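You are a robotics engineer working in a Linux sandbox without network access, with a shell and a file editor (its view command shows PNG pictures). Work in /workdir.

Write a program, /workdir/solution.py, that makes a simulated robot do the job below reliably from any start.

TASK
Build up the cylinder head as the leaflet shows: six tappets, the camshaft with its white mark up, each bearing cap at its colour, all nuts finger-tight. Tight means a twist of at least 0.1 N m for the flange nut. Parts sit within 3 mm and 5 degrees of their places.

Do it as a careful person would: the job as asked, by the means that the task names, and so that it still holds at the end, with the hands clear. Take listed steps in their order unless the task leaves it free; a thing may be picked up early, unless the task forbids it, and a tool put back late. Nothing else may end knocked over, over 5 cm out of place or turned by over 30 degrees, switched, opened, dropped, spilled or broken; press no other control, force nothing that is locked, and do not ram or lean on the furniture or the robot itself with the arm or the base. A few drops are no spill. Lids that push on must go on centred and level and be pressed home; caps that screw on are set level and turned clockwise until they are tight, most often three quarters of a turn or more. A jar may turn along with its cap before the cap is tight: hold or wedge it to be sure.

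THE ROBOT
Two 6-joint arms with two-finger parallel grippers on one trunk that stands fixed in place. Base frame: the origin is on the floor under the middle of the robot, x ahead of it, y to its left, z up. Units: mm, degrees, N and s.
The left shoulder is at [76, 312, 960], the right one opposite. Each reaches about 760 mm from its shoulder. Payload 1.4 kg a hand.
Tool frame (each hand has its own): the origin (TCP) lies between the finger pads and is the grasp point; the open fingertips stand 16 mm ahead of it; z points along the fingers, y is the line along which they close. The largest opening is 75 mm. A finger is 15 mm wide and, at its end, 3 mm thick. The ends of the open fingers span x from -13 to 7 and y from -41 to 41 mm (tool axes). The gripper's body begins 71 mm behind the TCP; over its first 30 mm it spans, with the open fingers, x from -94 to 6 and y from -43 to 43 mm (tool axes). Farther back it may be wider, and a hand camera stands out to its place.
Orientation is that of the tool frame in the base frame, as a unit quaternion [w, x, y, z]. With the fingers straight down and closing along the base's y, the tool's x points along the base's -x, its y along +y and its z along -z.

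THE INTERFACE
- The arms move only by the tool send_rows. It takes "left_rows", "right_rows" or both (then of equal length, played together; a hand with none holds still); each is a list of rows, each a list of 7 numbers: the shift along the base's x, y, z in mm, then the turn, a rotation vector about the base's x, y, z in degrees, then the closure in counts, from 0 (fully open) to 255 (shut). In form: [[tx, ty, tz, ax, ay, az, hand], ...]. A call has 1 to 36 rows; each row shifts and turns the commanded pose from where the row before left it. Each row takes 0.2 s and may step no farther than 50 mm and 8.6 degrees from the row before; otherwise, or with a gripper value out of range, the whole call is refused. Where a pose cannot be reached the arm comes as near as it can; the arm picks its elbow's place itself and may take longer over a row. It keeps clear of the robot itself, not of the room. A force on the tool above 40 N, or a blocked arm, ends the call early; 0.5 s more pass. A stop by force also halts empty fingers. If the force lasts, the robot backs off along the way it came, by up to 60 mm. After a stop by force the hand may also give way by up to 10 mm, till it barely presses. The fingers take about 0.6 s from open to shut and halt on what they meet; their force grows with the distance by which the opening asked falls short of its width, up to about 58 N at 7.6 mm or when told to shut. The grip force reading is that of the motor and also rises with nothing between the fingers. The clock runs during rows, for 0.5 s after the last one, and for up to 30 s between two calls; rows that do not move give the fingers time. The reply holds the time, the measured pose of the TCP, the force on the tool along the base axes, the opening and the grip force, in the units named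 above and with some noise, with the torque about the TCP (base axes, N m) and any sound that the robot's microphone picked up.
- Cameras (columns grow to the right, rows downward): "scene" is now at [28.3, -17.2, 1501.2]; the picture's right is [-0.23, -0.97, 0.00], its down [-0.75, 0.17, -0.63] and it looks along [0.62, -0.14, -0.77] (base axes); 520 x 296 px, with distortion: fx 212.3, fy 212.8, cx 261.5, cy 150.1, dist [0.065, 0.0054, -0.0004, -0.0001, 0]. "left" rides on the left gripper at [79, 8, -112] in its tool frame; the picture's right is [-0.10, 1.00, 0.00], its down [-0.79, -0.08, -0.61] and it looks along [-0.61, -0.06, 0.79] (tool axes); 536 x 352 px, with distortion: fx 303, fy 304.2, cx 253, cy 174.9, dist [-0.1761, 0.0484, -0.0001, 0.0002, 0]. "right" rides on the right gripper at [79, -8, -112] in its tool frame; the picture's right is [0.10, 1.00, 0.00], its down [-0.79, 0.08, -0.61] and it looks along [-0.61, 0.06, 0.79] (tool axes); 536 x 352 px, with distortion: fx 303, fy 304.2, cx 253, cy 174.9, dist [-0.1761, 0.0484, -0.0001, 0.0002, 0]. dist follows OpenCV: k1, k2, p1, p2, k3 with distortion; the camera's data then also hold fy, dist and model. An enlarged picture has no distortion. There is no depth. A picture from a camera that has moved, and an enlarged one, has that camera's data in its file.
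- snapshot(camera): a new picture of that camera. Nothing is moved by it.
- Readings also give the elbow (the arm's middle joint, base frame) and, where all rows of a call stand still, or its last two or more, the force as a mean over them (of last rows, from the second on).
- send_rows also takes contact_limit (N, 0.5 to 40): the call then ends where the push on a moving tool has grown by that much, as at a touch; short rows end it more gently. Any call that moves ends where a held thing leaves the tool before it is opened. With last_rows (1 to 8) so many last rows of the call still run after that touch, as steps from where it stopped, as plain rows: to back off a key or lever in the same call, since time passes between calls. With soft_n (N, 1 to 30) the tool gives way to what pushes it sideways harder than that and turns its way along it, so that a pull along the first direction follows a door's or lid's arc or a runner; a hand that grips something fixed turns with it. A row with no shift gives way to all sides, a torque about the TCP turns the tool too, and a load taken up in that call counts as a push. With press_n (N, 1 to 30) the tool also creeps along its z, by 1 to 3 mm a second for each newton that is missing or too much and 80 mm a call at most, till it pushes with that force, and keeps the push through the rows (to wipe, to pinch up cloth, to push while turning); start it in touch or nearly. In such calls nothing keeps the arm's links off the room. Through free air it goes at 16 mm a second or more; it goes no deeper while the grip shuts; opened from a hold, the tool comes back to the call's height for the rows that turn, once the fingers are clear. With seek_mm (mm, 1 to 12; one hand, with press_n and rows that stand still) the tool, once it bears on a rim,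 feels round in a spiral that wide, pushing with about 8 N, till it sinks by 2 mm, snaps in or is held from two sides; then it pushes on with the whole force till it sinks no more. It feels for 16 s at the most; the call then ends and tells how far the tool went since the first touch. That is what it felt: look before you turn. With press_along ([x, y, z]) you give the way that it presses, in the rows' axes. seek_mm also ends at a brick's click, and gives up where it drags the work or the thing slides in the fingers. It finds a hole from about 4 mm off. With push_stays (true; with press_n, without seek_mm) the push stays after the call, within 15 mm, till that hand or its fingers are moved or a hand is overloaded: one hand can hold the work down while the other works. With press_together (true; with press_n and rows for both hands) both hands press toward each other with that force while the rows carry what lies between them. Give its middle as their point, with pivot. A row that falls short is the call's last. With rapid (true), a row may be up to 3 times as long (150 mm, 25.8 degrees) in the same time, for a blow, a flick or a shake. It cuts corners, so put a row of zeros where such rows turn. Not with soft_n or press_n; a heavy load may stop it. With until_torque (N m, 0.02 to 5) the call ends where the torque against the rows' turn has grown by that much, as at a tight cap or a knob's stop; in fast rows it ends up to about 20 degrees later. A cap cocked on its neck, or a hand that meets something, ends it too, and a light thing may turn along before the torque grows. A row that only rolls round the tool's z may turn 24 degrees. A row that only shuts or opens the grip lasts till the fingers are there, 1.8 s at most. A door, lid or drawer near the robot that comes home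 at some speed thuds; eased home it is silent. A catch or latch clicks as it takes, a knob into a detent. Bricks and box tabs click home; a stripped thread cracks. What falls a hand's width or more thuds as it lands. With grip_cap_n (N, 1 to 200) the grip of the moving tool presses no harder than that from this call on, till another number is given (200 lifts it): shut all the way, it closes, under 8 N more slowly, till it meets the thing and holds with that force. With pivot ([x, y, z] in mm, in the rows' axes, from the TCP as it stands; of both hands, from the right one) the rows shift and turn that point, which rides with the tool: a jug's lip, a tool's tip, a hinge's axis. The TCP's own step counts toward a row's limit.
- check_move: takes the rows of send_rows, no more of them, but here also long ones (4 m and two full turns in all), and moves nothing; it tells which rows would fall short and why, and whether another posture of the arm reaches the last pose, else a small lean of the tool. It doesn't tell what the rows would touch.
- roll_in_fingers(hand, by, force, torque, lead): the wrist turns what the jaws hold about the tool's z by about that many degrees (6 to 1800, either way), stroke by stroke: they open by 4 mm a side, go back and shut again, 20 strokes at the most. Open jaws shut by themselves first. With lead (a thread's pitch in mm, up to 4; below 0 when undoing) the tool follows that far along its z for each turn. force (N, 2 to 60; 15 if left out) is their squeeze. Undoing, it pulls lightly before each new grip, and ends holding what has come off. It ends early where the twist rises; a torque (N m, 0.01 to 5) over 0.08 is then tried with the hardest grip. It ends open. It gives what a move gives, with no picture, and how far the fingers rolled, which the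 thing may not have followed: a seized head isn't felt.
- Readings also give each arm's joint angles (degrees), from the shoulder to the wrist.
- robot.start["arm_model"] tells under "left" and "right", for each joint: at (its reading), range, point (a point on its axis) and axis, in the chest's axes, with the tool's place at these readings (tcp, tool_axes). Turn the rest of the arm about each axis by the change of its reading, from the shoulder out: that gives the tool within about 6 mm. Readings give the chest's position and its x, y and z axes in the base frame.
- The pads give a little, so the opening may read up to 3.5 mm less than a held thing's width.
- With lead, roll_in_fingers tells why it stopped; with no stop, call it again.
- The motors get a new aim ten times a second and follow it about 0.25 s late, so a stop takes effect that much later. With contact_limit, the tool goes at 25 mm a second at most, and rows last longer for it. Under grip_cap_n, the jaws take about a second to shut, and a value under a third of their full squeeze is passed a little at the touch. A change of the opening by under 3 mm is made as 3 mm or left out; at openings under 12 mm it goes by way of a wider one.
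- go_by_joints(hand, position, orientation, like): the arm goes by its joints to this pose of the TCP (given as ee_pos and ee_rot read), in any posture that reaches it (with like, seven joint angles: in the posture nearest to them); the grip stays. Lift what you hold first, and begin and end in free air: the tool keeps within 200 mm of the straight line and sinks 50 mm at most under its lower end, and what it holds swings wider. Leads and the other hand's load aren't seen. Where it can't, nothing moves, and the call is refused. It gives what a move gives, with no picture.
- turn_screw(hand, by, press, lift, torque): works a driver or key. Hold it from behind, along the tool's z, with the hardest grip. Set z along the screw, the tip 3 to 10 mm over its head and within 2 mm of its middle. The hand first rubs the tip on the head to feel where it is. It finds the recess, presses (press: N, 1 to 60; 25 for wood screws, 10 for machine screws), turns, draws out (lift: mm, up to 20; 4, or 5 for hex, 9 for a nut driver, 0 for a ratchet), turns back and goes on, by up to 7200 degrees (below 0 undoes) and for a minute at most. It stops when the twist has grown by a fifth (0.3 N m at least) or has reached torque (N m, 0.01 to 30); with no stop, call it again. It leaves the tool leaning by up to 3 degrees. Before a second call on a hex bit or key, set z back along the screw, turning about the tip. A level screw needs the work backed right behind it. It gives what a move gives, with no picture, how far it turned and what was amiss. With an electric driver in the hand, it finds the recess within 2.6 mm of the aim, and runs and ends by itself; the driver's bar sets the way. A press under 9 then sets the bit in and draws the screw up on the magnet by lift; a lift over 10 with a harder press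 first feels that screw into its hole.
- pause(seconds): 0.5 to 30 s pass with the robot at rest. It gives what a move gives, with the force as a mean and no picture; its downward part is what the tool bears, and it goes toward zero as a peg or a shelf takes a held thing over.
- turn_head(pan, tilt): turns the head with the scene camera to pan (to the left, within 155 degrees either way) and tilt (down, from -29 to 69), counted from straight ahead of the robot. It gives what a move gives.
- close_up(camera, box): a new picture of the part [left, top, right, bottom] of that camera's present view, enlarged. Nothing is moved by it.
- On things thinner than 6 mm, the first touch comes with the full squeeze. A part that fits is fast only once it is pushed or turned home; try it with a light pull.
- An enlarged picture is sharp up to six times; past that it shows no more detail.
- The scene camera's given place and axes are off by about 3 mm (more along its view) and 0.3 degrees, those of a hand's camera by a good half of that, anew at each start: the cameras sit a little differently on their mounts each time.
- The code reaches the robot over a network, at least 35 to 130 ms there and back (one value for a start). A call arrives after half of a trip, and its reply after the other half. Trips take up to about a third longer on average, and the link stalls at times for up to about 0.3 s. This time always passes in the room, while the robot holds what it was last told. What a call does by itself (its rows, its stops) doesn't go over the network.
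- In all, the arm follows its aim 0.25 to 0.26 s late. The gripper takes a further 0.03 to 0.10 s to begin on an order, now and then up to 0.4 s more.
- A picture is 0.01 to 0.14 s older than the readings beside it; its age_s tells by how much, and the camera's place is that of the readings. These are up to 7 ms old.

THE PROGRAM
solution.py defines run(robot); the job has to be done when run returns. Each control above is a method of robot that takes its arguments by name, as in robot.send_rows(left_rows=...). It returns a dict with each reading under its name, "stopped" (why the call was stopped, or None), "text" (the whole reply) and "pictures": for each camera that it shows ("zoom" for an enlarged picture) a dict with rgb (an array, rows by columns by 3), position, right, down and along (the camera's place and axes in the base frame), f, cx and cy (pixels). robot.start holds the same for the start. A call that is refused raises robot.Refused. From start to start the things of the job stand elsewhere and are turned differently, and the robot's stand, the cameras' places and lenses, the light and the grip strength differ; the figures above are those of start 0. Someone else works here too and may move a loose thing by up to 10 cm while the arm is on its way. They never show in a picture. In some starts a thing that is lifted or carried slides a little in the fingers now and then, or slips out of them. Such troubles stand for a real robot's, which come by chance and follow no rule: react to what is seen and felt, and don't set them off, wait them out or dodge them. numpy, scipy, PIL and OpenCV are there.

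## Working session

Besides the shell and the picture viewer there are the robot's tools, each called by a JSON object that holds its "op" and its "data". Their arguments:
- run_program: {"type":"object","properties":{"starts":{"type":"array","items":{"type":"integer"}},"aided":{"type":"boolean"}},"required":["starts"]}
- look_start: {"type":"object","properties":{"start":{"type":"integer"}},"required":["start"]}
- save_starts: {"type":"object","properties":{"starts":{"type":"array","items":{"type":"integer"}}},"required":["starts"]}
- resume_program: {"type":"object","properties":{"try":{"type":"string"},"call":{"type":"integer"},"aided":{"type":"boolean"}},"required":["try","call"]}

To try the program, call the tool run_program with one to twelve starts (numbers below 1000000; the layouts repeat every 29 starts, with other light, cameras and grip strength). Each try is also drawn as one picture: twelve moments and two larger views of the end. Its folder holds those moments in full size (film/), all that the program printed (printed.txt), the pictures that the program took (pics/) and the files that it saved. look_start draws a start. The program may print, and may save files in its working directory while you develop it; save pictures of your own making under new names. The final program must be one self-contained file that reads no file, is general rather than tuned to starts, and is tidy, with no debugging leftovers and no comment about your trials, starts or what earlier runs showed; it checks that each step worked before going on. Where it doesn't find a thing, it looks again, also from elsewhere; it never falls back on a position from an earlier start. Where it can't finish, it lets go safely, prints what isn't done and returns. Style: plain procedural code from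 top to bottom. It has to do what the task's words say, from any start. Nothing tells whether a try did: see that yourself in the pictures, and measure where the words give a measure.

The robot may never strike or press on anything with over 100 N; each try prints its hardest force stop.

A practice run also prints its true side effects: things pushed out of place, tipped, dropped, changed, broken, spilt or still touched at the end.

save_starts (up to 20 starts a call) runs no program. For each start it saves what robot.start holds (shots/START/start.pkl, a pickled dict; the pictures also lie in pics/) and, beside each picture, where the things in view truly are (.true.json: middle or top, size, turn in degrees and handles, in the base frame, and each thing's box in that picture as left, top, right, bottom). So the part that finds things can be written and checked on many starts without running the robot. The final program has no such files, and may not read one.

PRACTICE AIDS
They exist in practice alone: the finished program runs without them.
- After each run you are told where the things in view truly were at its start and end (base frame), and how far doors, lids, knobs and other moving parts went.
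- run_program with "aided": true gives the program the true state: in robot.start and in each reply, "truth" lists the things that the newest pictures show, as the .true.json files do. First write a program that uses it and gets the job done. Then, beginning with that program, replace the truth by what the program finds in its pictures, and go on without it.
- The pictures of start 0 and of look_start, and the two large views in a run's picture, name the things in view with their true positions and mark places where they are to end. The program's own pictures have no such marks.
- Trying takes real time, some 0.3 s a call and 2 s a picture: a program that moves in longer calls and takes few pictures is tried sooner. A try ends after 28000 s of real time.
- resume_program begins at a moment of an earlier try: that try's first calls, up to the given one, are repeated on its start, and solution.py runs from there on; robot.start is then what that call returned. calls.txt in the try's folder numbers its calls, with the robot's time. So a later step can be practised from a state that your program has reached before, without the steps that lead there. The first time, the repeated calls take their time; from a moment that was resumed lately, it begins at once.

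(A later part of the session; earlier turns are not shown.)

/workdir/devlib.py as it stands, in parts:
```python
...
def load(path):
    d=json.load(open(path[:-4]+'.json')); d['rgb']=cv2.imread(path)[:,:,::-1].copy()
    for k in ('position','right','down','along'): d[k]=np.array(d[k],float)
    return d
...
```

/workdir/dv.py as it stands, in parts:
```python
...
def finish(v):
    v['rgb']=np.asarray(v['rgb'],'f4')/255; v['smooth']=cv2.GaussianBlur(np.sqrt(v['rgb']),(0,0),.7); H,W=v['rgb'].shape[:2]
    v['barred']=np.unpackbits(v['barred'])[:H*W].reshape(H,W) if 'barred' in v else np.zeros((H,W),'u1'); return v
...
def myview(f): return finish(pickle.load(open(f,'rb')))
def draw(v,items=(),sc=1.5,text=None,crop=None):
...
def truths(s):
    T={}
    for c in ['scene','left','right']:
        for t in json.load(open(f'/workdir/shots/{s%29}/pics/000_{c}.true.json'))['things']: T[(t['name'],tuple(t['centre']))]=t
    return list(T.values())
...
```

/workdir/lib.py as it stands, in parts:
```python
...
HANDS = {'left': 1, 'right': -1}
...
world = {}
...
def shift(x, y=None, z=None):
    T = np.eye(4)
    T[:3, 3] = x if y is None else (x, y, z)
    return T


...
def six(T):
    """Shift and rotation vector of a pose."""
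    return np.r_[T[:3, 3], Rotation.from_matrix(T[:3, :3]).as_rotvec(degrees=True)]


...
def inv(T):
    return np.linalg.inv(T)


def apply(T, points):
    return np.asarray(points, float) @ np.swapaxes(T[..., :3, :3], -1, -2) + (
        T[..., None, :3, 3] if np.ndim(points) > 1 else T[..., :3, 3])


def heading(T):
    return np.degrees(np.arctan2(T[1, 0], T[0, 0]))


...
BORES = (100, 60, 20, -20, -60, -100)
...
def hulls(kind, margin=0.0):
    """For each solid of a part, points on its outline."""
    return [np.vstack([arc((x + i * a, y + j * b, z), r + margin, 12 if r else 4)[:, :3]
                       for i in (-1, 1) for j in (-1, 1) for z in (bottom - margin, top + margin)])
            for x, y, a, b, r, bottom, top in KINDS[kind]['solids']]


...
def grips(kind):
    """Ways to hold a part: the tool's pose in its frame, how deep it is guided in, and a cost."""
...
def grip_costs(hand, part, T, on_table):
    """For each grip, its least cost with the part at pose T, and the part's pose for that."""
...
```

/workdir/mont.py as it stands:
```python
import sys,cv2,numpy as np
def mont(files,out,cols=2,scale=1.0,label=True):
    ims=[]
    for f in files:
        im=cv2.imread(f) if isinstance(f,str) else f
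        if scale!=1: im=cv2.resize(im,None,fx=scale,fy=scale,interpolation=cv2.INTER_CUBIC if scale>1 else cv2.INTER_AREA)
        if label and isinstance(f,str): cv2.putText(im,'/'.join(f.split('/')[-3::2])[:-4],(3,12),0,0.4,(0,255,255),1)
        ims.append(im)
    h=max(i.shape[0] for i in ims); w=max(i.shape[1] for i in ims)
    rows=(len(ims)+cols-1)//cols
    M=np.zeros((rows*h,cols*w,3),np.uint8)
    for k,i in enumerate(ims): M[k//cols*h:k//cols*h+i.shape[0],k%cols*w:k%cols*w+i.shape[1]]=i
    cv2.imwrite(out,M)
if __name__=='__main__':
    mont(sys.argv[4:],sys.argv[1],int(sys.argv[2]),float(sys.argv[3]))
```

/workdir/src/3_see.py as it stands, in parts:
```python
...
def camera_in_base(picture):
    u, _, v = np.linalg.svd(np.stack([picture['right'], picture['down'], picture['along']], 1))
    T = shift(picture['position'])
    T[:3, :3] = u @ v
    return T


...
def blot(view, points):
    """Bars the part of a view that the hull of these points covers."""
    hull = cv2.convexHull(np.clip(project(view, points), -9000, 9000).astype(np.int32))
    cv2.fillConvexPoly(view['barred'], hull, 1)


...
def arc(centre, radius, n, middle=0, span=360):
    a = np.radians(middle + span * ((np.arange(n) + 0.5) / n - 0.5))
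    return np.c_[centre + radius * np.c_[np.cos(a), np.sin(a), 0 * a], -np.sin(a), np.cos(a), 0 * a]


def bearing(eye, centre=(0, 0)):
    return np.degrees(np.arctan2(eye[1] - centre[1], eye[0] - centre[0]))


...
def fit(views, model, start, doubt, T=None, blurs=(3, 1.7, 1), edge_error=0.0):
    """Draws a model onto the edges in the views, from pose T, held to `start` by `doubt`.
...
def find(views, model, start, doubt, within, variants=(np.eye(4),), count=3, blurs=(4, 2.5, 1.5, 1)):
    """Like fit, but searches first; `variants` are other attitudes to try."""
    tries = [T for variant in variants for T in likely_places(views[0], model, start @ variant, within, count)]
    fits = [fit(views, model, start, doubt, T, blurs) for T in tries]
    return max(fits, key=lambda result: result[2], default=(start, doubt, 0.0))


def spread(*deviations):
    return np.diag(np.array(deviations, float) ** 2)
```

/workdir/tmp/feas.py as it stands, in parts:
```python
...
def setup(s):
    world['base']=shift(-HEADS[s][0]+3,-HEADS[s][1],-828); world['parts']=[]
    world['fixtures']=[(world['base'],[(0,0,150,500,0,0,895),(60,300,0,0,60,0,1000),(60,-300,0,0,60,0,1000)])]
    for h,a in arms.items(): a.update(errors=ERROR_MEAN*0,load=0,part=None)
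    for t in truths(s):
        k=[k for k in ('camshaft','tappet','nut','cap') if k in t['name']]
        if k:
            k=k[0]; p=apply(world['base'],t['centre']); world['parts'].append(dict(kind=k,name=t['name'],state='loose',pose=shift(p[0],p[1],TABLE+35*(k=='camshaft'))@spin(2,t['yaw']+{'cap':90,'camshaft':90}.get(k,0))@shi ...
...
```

View /workdir/tmp/a.png

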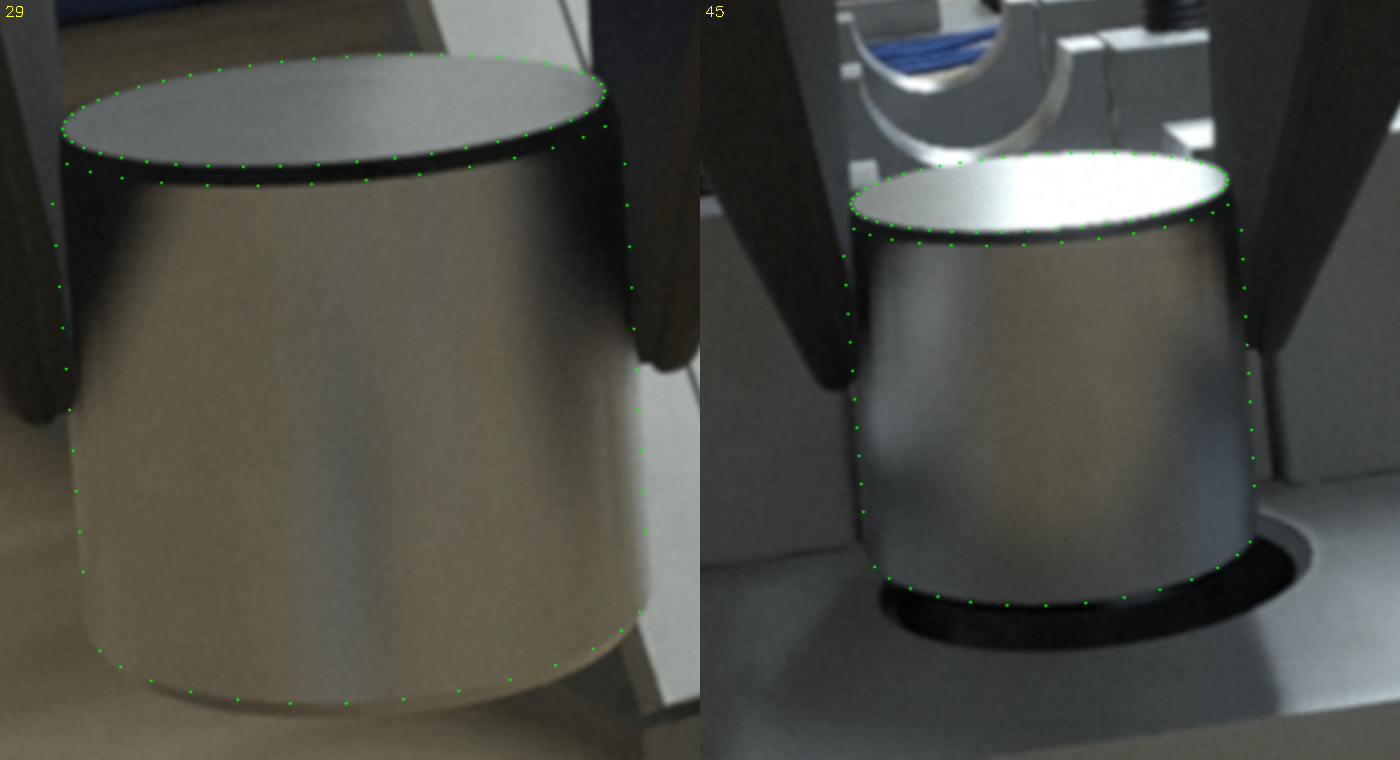

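```bash
cd /workdir; cat > tmp/a.py <<'E'
from dv import *
def model(eye):
    near=bearing(eye)
    return np.vstack([arc((0,0,23.35),13,14,near,140),arc((0,0,24),12.27,48,near)])
ims=[]
for n,z in ((83,-1),(85,-9),(88,-12),(90,-12)):
    v=myview('runs/016_start2/my/%04d.pkl'%n)
    blot(v,apply(shift(0,100,z),hulls('tappet',1.5)[0]))
    H,C,s=fit([v],head_model,np.eye(4),spread(3,3,3,1,1,1)); v['pose']=inv(H)@v['pose']
    b=v['barred'].copy(); v['barred'][:]=0
    T,_,s2=find([v],model,shift(0,99,z),spread(3,3,3,1,1,.1),3,count=4,blurs=(2,1.3,1))
    print(n,six(H),s,np.sqrt(np.diag(C)),six(T),s2); im=draw(v,[(model,T)],1.5,n); v['barred']=b; ims.append(np.maximum(im,draw(v,[(head_model,np.eye(4))],1.5,n)))
mont(ims,'tmp/a.png',2)
E
./py tmp/a.py; python3 -c "
import json
print([t for t in json.load(open('shots/2/pics/000_scene.true.json'))['things']][0])"
```

```text
83 [-0.95 -1.27 -1.12  0.26 -0.42 -0.37] 0.5255979445920229 [0.07 0.22 0.06 0.04 0.07 0.05] [ 0.08 99.38 -1.46 -3.41 -3.11  0.  ] 0.7956881230791255
85 [-1.1  -1.81 -0.16  0.18 -0.3  -0.37] 0.48474331727839637 [0.08 0.27 0.08 0.06 0.07 0.06] [  0.14  98.8  -10.68  -2.46   1.09  -0.  ] 0.6506798361973282
88 [-0.24 -1.47  0.42  0.29 -0.6  -0.49] 0.49459259417896967 [0.06 0.29 0.08 0.05 0.07 0.05] [ -0.16  98.97 -13.89  -0.6    0.01   0.  ] 0.6487675807412584
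90 [ 0.22 -2.17  0.69  0.25 -0.48 -0.12] 0.5359431564114157 [0.08 0.16 0.08 0.06 0.07 0.06] [ -0.41  99.86 -13.46  -0.42   0.25  -0.  ] 0.5072484492903468
{'name': 'bucket tappet', 'centre': [380.0, 216.0, 752.0], 'size': [26.0, 26.0, 24.0], 'yaw': -10.0, 'tilt': 0, 'foot_top_z': [740.0, 764.0], 'box': [180, 154, 188, 163]}
```

View /workdir/tmp/a.png

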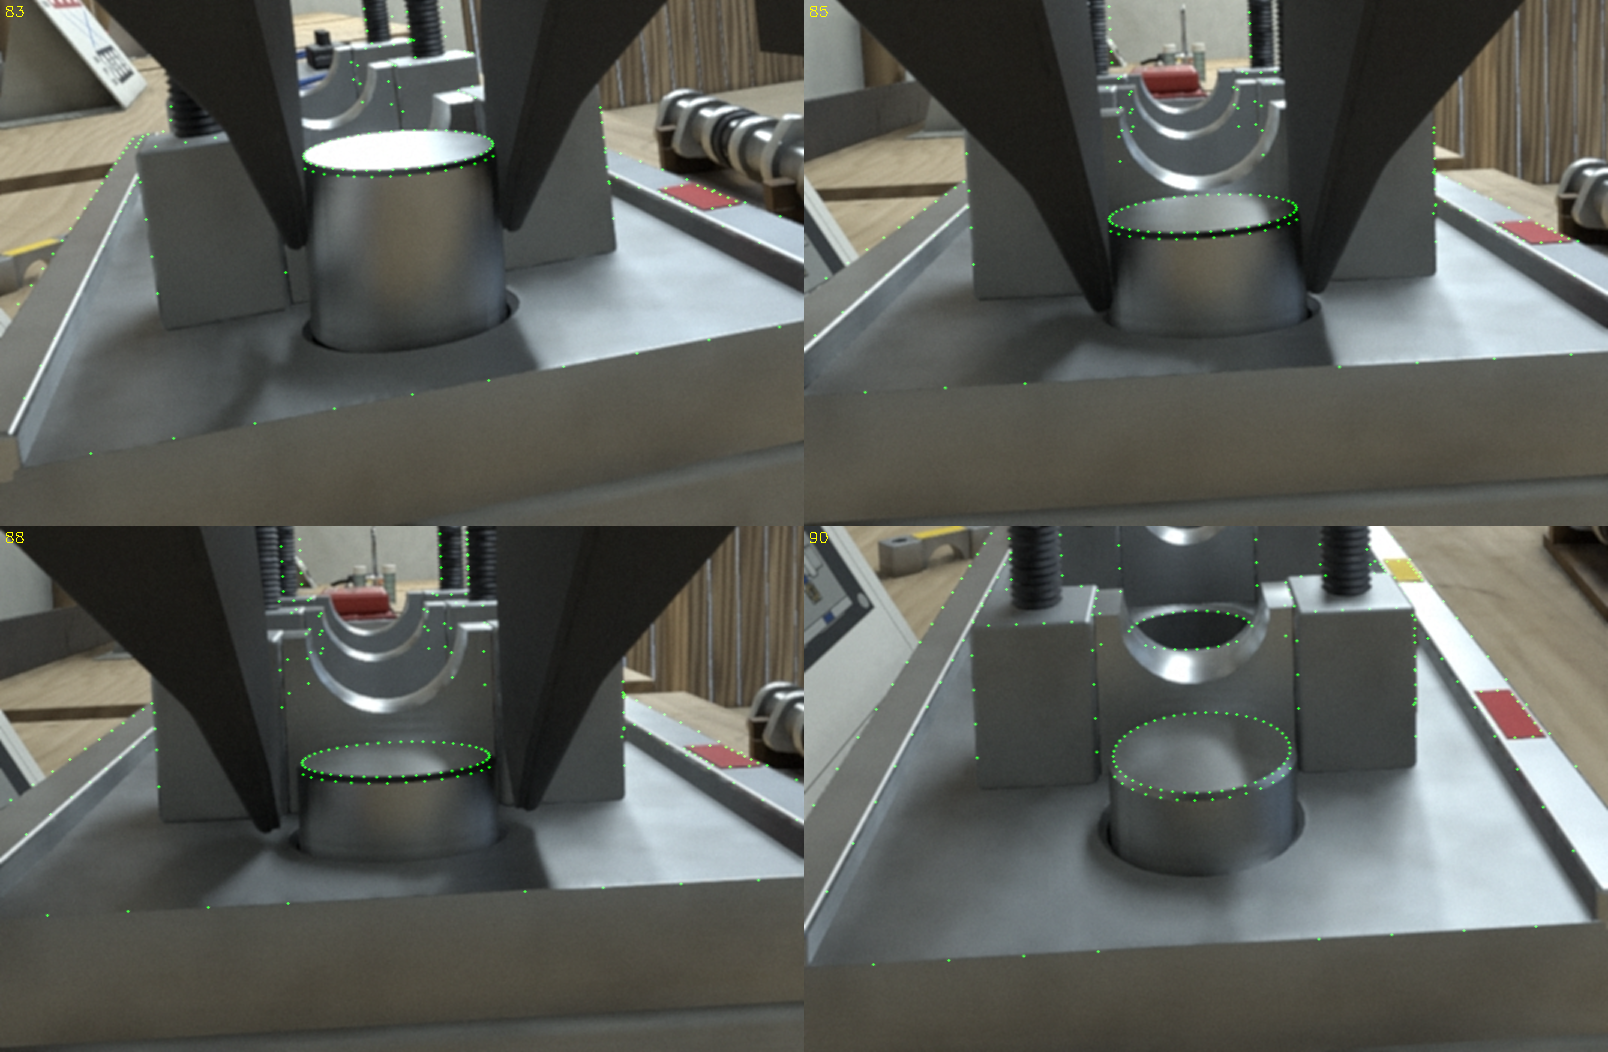

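```bash
cd /workdir; cat tmp/feas.py; python3 -c "
import json
for t in json.load(open('shots/2/pics/000_scene.true.json'))['things']:
  if 'cam' in t['name'] or 'leaf' in t['name'] or 'red' in t['name']: print(t)"
```

```text
from dv import *
import time,sys
HEADS=[(636,-50),(537,-103),(480,0),(528,-5),(528,45),(572,-5),(578,5),(525,-105),(470,-50),(480,-50),(480,0),(480,-160),(525,3),(478,-50),(472,-48),(575,-50),(475,-50),(525,-97),(478,0),(528,-50),(430,-103),(530,100),(522,5),(523,-100),(478,-50),(478,-47),(525,-100),(527,57),(480,-155)]
def setup(s):
    world['base']=shift(-HEADS[s][0]+3,-HEADS[s][1],-828); world['parts']=[]
    world['fixtures']=[(world['base'],[(0,0,150,500,0,0,895),(60,300,0,0,60,0,1000),(60,-300,0,0,60,0,1000)])]
    for h,a in arms.items(): a.update(errors=ERROR_MEAN*0,load=0,part=None)
    for t in truths(s):
        k=[k for k in ('camshaft','tappet','nut','cap') if k in t['name']]
        if k:
            k=k[0]; p=apply(world['base'],t['centre']); world['parts'].append(dict(kind=k,name=t['name'],state='loose',pose=shift(p[0],p[1],TABLE+35*(k=='camshaft'))@spin(2,t['yaw']+{'cap':90,'camshaft':90}.get(k,0))@shift(0,-14*(k=='camshaft'),0)))
def tilt_of(T): return round(np.degrees(np.arctan2(-T[2,0],-T[2,2])))
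if __name__=='__main__':
  for s in (2,3,5,0,11,21):
    setup(s); part=dict(kind='tappet'); G=grips('tappet'); print('start',s,HEADS[s]); t0=time.time()
    for h in HANDS:
        out=[]
        for y in BORES:
            c,T=grip_costs(h,part,shift(0,y,0),False); k=c.argmin()
            out.append('%4.1f az%4d t%3d s%2d'%(c[k],heading(T[k]),tilt_of(G[k][0]),G[k][1]) if c[k]<99 else ' '*20)
        print(' ',h[0],' | '.join(out))
  print(time.time()-t0,len(finger_points(26,2)),len(finger_points(26,6)),len(BODY))
{'name': 'camshaft', 'centre': [266.0, -230.0, 775.0], 'size': [271.0, 55.0, 55.0], 'yaw': -97.0, 'tilt': 0, 'foot_top_z': [747.0, 803.0], 'box': [273, 160, 353, 176]}
{'name': 'red-marked bearing cap', 'centre': [459.0, -261.0, 749.0], 'size': [18.0, 66.0, 18.0], 'yaw': -144.0, 'tilt': 0, 'foot_top_z': [740.0, 758.0], 'box': [299, 116, 313, 131]}
```

View /workdir/runs/005_start0/pics/003_scene.png

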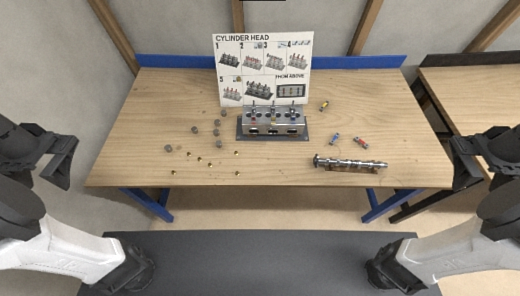

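```bash
cd /workdir; cat > tmp/a.py <<'E'
from tmp.feas import *
for s in range(29):
    setup(s); out=[]
    cam=[p for p in world['parts'] if p['kind']=='camshaft'][0]
    world['parts']+=[dict(kind='tappet',state='fitted',pose=shift(0,y,-13)) for y in BORES]
    for h in HANDS:
        a,_=grip_costs(h,cam,cam['pose'],True); b,_=grip_costs(h,cam,shift(0,0,26),False); G=grips('camshaft'); k=(a+b).argmin()
        leans=np.array([l for t in range(-10,45,10) for l in range(-50,51,10) for u in (0,1)])
        rng=lambda c:(int(leans[c<99].min()),int(leans[c<99].max())) if (c<99).any() else None
        out.append('%s %5.1f z%s pick%s put%s'%(h[0],(a+b)[k],G[k][0][:3,2] if (a+b)[k]<99 else '',rng(a),rng(b)))
    print(s,HEADS[s],apply(inv(world['base']),cam['pose'][:3,3])[:2].round(),round(heading(cam['pose'])),*out)
E
./py tmp/a.py
```

```text
0 (636, -50) [ 428. -356.] -4 l   inf z pickNone put(-50, -30) r  12.1 z[ 0.43  0.5  -0.75] pick(-50, 20) put(-50, -30)
1 (537, -103) [ 324. -346.] 6 l  11.2 z[ 0.13 -0.64 -0.75] pick(-40, -10) put(-50, -10) r   7.1 z[ 0.16  0.34 -0.93] pick(-40, 40) put(-50, 0)
2 (480, 0) [ 264. -244.] -7 l   4.7 z[ 0.   -0.5  -0.87] pick(-20, 40) put(-50, 10) r   5.8 z[ 0.    0.5  -0.87] pick(-30, 50) put(-50, 10)
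3 (528, -5) [ 408. -208.] -1 l   5.9 z[ 0.15 -0.5  -0.85] pick(-50, 0) put(-50, 0) r   6.2 z[ 0.15  0.5  -0.85] pick(-50, 30) put(-50, 0)
4 (528, 45) [ 350. -229.] 4 l   5.3 z[ 0.   -0.5  -0.87] pick(-40, 30) put(-50, 10) r   8.0 z[ 0.3   0.5  -0.81] pick(-50, 40) put(-50, -10)
5 (572, -5) [ 413. -169.] 7 l   6.3 z[ 0.32 -0.34 -0.88] pick(-50, 30) put(-50, -10) r   7.5 z[ 0.3   0.5  -0.81] pick(-50, 30) put(-50, -10)
6 (578, 5) [ 358. -165.] -5 l   6.1 z[ 0.32 -0.34 -0.88] pick(-50, 30) put(-50, -10) r   8.2 z[ 0.47  0.34 -0.81] pick(-50, 50) put(-50, -20)
7 (525, -105) [ 316. -372.] -7 l  11.6 z[ 0.49 -0.64 -0.59] pick(-40, -30) put(-50, -10) r   6.0 z[ 0.16  0.34 -0.93] pick(-40, 40) put(-50, 10)
8 (470, -50) [ 258. -307.] 0 l   5.9 z[ 0.15 -0.5  -0.85] pick(-20, 30) put(-50, 10) r   5.1 z[ 0.    0.34 -0.94] pick(-20, 50) put(-50, 10)
9 (480, -50) [ 259. -269.] -4 l   4.9 z[ 0.   -0.5  -0.87] pick(-20, 40) put(-50, 10) r   5.2 z[ 0.    0.34 -0.94] pick(-20, 50) put(-50, 10)
10 (480, 0) [ 318. -213.] 7 l   4.6 z[ 0.   -0.34 -0.94] pick(-40, 30) put(-50, 10) r   5.1 z[ 0.    0.5  -0.87] pick(-40, 40) put(-50, 10)
11 (480, -160) [ 291. -392.] -8 l   inf z pick(-30, -30) put(-50, 0) r   5.4 z[ 0.    0.34 -0.94] pick(-30, 40) put(-50, 10)
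12 (525, 3) [ 420. -328.] -5 l  11.4 z[ 0.49 -0.64 -0.59] pick(-50, -30) put(-50, 0) r   6.7 z[ 0.15  0.5  -0.85] pick(-50, 30) put(-50, 0)
13 (478, -50) [ 282. -243.] 0 l   4.7 z[ 0.   -0.5  -0.87] pick(-30, 40) put(-50, 10) r   4.9 z[ 0.    0.34 -0.94] pick(-30, 50) put(-50, 10)
14 (472, -48) [ 298. -374.] -14 l  11.6 z[ 0.49 -0.64 -0.59] pick(-40, -30) put(-50, 10) r   4.8 z[ 0.    0.34 -0.94] pick(-40, 40) put(-50, 10)
15 (575, -50) [ 391. -307.] -9 l   8.7 z[ 0.43 -0.5  -0.75] pick(-50, -20) put(-50, -10) r   7.0 z[ 0.32  0.34 -0.88] pick(-50, 30) put(-50, -10)
16 (475, -50) [ 255. -229.] -4 l   5.2 z[ 0.   -0.5  -0.87] pick(-20, 40) put(-50, 10) r   5.7 z[ 0.    0.34 -0.94] pick(-20, 50) put(-50, 10)
17 (525, -97) [ 336. -324.] 3 l   9.1 z[ 0.13 -0.64 -0.75] pick(-40, 0) put(-50, 0) r   6.0 z[ 0.16  0.34 -0.93] pick(-40, 40) put(-50, 10)
18 (478, 0) [ 333. -293.] 6 l   6.7 z[ 0.15 -0.5  -0.85] pick(-40, 20) put(-50, 10) r   5.8 z[ 0.16  0.34 -0.93] pick(-40, 40) put(-50, 10)
19 (528, -50) [ 322. -307.] 2 l   7.6 z[ 0.3  -0.5  -0.81] pick(-40, 10) put(-50, 0) r   6.0 z[ 0.16  0.34 -0.93] pick(-40, 40) put(-50, 0)
20 (430, -103) [ 230. -372.] -15 l  12.6 z[ 0.13 -0.64 -0.75] pick(-10, -10) put(-50, 10) r   4.9 z[ 0.    0.34 -0.94] pick(-20, 50) put(-50, 20)
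21 (530, 100) [ 350. -215.] 3 l   5.9 z[ 0.   -0.5  -0.87] pick(-40, 30) put(-50, 10) r  12.8 z[ 0.43  0.5  -0.75] pick(-40, 40) put(-50, -30)
22 (522, 5) [ 358. -189.] -9 l   5.2 z[ 0.   -0.5  -0.87] pick(-50, 20) put(-50, 10) r   6.2 z[ 0.15  0.5  -0.85] pick(-50, 50) put(-50, 0)
23 (523, -100) [ 376. -258.] 25 l   7.2 z[ 0.15 -0.5  -0.85] pick(-50, 30) put(-50, 0) r   7.5 z[ 0.    0.34 -0.94] pick(-50, 30) put(-50, 10)
24 (478, -50) [ 276. -360.] 3 l   9.6 z[ 0.13 -0.64 -0.75] pick(-20, -10) put(-50, 10) r   6.4 z[ 0.    0.34 -0.94] pick(-30, 50) put(-50, 10)
25 (478, -47) [ 352. -192.] 21 l   4.6 z[ 0.   -0.5  -0.87] pick(-40, 20) put(-50, 10) r   5.0 z[ 0.    0.34 -0.94] pick(-50, 20) put(-50, 10)
26 (525, -100) [ 310. -370.] -5 l  12.5 z[ 0.49 -0.64 -0.59] pick(-40, -30) put(-50, 0) r   6.2 z[ 0.16  0.34 -0.93] pick(-40, 40) put(-50, 10)
27 (527, 57) [ 333. -248.] -13 l   5.7 z[ 0.15 -0.5  -0.85] pick(-50, 10) put(-50, 10) r   8.6 z[ 0.3   0.5  -0.81] pick(-50, 50) put(-50, -10)
28 (480, -155) [ 282. -341.] -12 l  10.2 z[ 0.13 -0.64 -0.75] pick(-30, -10) put(-50, 0) r   5.2 z[ 0.    0.34 -0.94] pick(-30, 50) put(-50, 10)
```

```bash
cd /workdir; cat > tmp/a.py <<'E'
from dv import *
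ims=[]
for f in sorted(glob.glob('runs/007_start16/my/*.pkl')):
    v=pickle.load(open(f,'rb')); print(f[-7:],[ (k,x) for k,x in v.items() if k in('tag','camera','cam')], end=' ')
print(v.keys())
E
./py tmp/a.py | fold -w 250 | head; ls runs/007_start16/my | wc -l
```

```text
004.pkl [('cam', 'scene'), ('tag', '')] 005.pkl [('cam', 'scene'), ('tag', 'scenehead')] 008.pkl [('cam', 'left'), ('tag', 'head')] 009.pkl [('cam', 'left'), ('tag', 'head')] 010.pkl [('cam', 'left'), ('tag', 'head')] 012.pkl [('cam', 'left'), ('tag'
, 'head')]
114
```

```bash
cd /workdir; cat > tmp/a.py <<'E'
from dv import *
ims=[]
for f in sorted(glob.glob('runs/007_start16/my/*.pkl')):
    v=pickle.load(open(f,'rb'))
    if v['cam']=='right' and 'part' in v['tag'] and v['f']>320: ims.append((f[-7:-4],v['tag'],v['rgb']))
print([(a,b) for a,b,c in ims]); print(v.keys())
out=[]
for a,b,c in ims[:12]:
    im=np.asarray(c)[::-1,::-1,::-1].copy(); cv2.putText(im,a,(4,16),0,.5,(0,255,255),1); out.append(im)
mont(out,'tmp/a.png',3)
E
./py tmp/a.py
```

```text
[('214', 'part'), ('217', 'part'), ('220', 'part'), ('223', 'part'), ('226', 'part'), ('229', 'part'), ('232', 'part'), ('235', 'part'), ('238', 'part'), ('241', 'part')]
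dict_keys(['position', 'right', 'down', 'along', 'f', 'cx', 'cy', 'age_s', 'rgb', 'cam', 'read', 'tag'])
```

View /workdir/tmp/a.png

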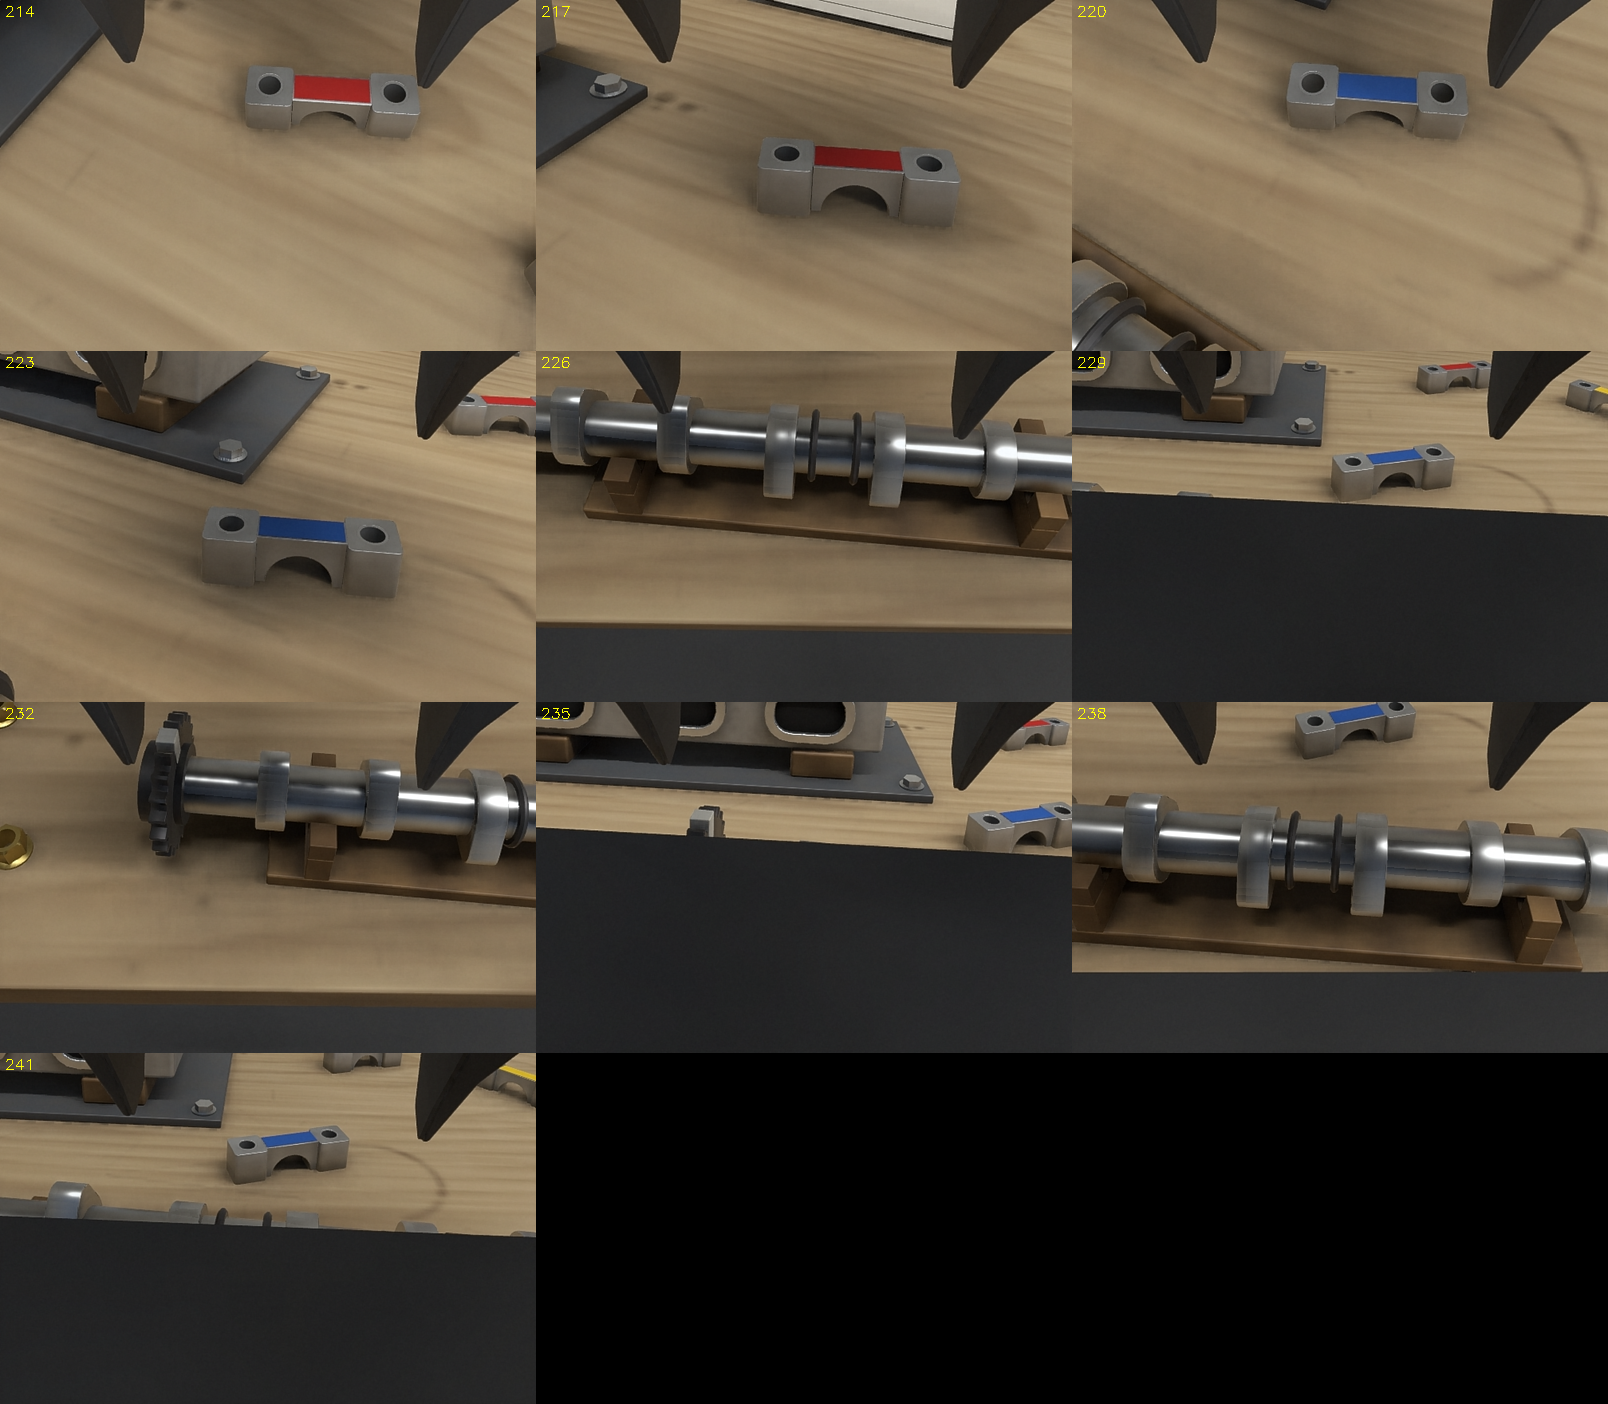

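```bash
cd /workdir; cat >> dv.py <<'E'
def view7(n):
    v=pickle.load(open('/workdir/runs/007_start16/my/%03d.pkl'%n,'rb'))
    return finish(dict(camera=v['cam'],f=v['f'],centre=np.array([v['cx'],v['cy']]),rgb=v['rgb'],pose=camera_in_base(v),n=n))
E
cat > tmp/a.py <<'E'
from dv import *
ims=[]
for f in sorted(glob.glob('runs/007_start16/my/*.pkl')):
    v=pickle.load(open(f,'rb'))
    if v['cam']=='left' and 'part' in v['tag'] and v['f']>320: ims.append((f[-7:-4],v['f'],v['rgb']))
print([(a,b) for a,b,c in ims])
out=[]
for a,b,c in ims[:12]:
    im=np.asarray(c)[::-1,::-1,::-1].copy(); cv2.putText(im,a,(4,16),0,.5,(0,255,255),1); out.append(cv2.resize(im,None,fx=.75,fy=.75))
mont(out,'tmp/a.png',4)
print([(t['name'][:6],t['centre'][:2],t['yaw']) for t in truths(16)])
E
./py tmp/a.py | fold -w 250
```

```text
[('066', 549.8), ('069', 549.8), ('072', 549.8), ('075', 549.8), ('078', 549.8), ('081', 549.8)]
[('bucket', [486.0, 161.0], -11.0), ('bucket', [442.0, 275.0], 33.0), ('bucket', [594.0, 180.0], 5.0), ('bucket', [592.0, 340.0], -74.0), ('bucket', [541.0, 243.0], -61.0), ('camsha', [256.0, -215.0], -94.0), ('red-ma', [523.0, -318.0], 22.0), ('yell
ow', [478.
```

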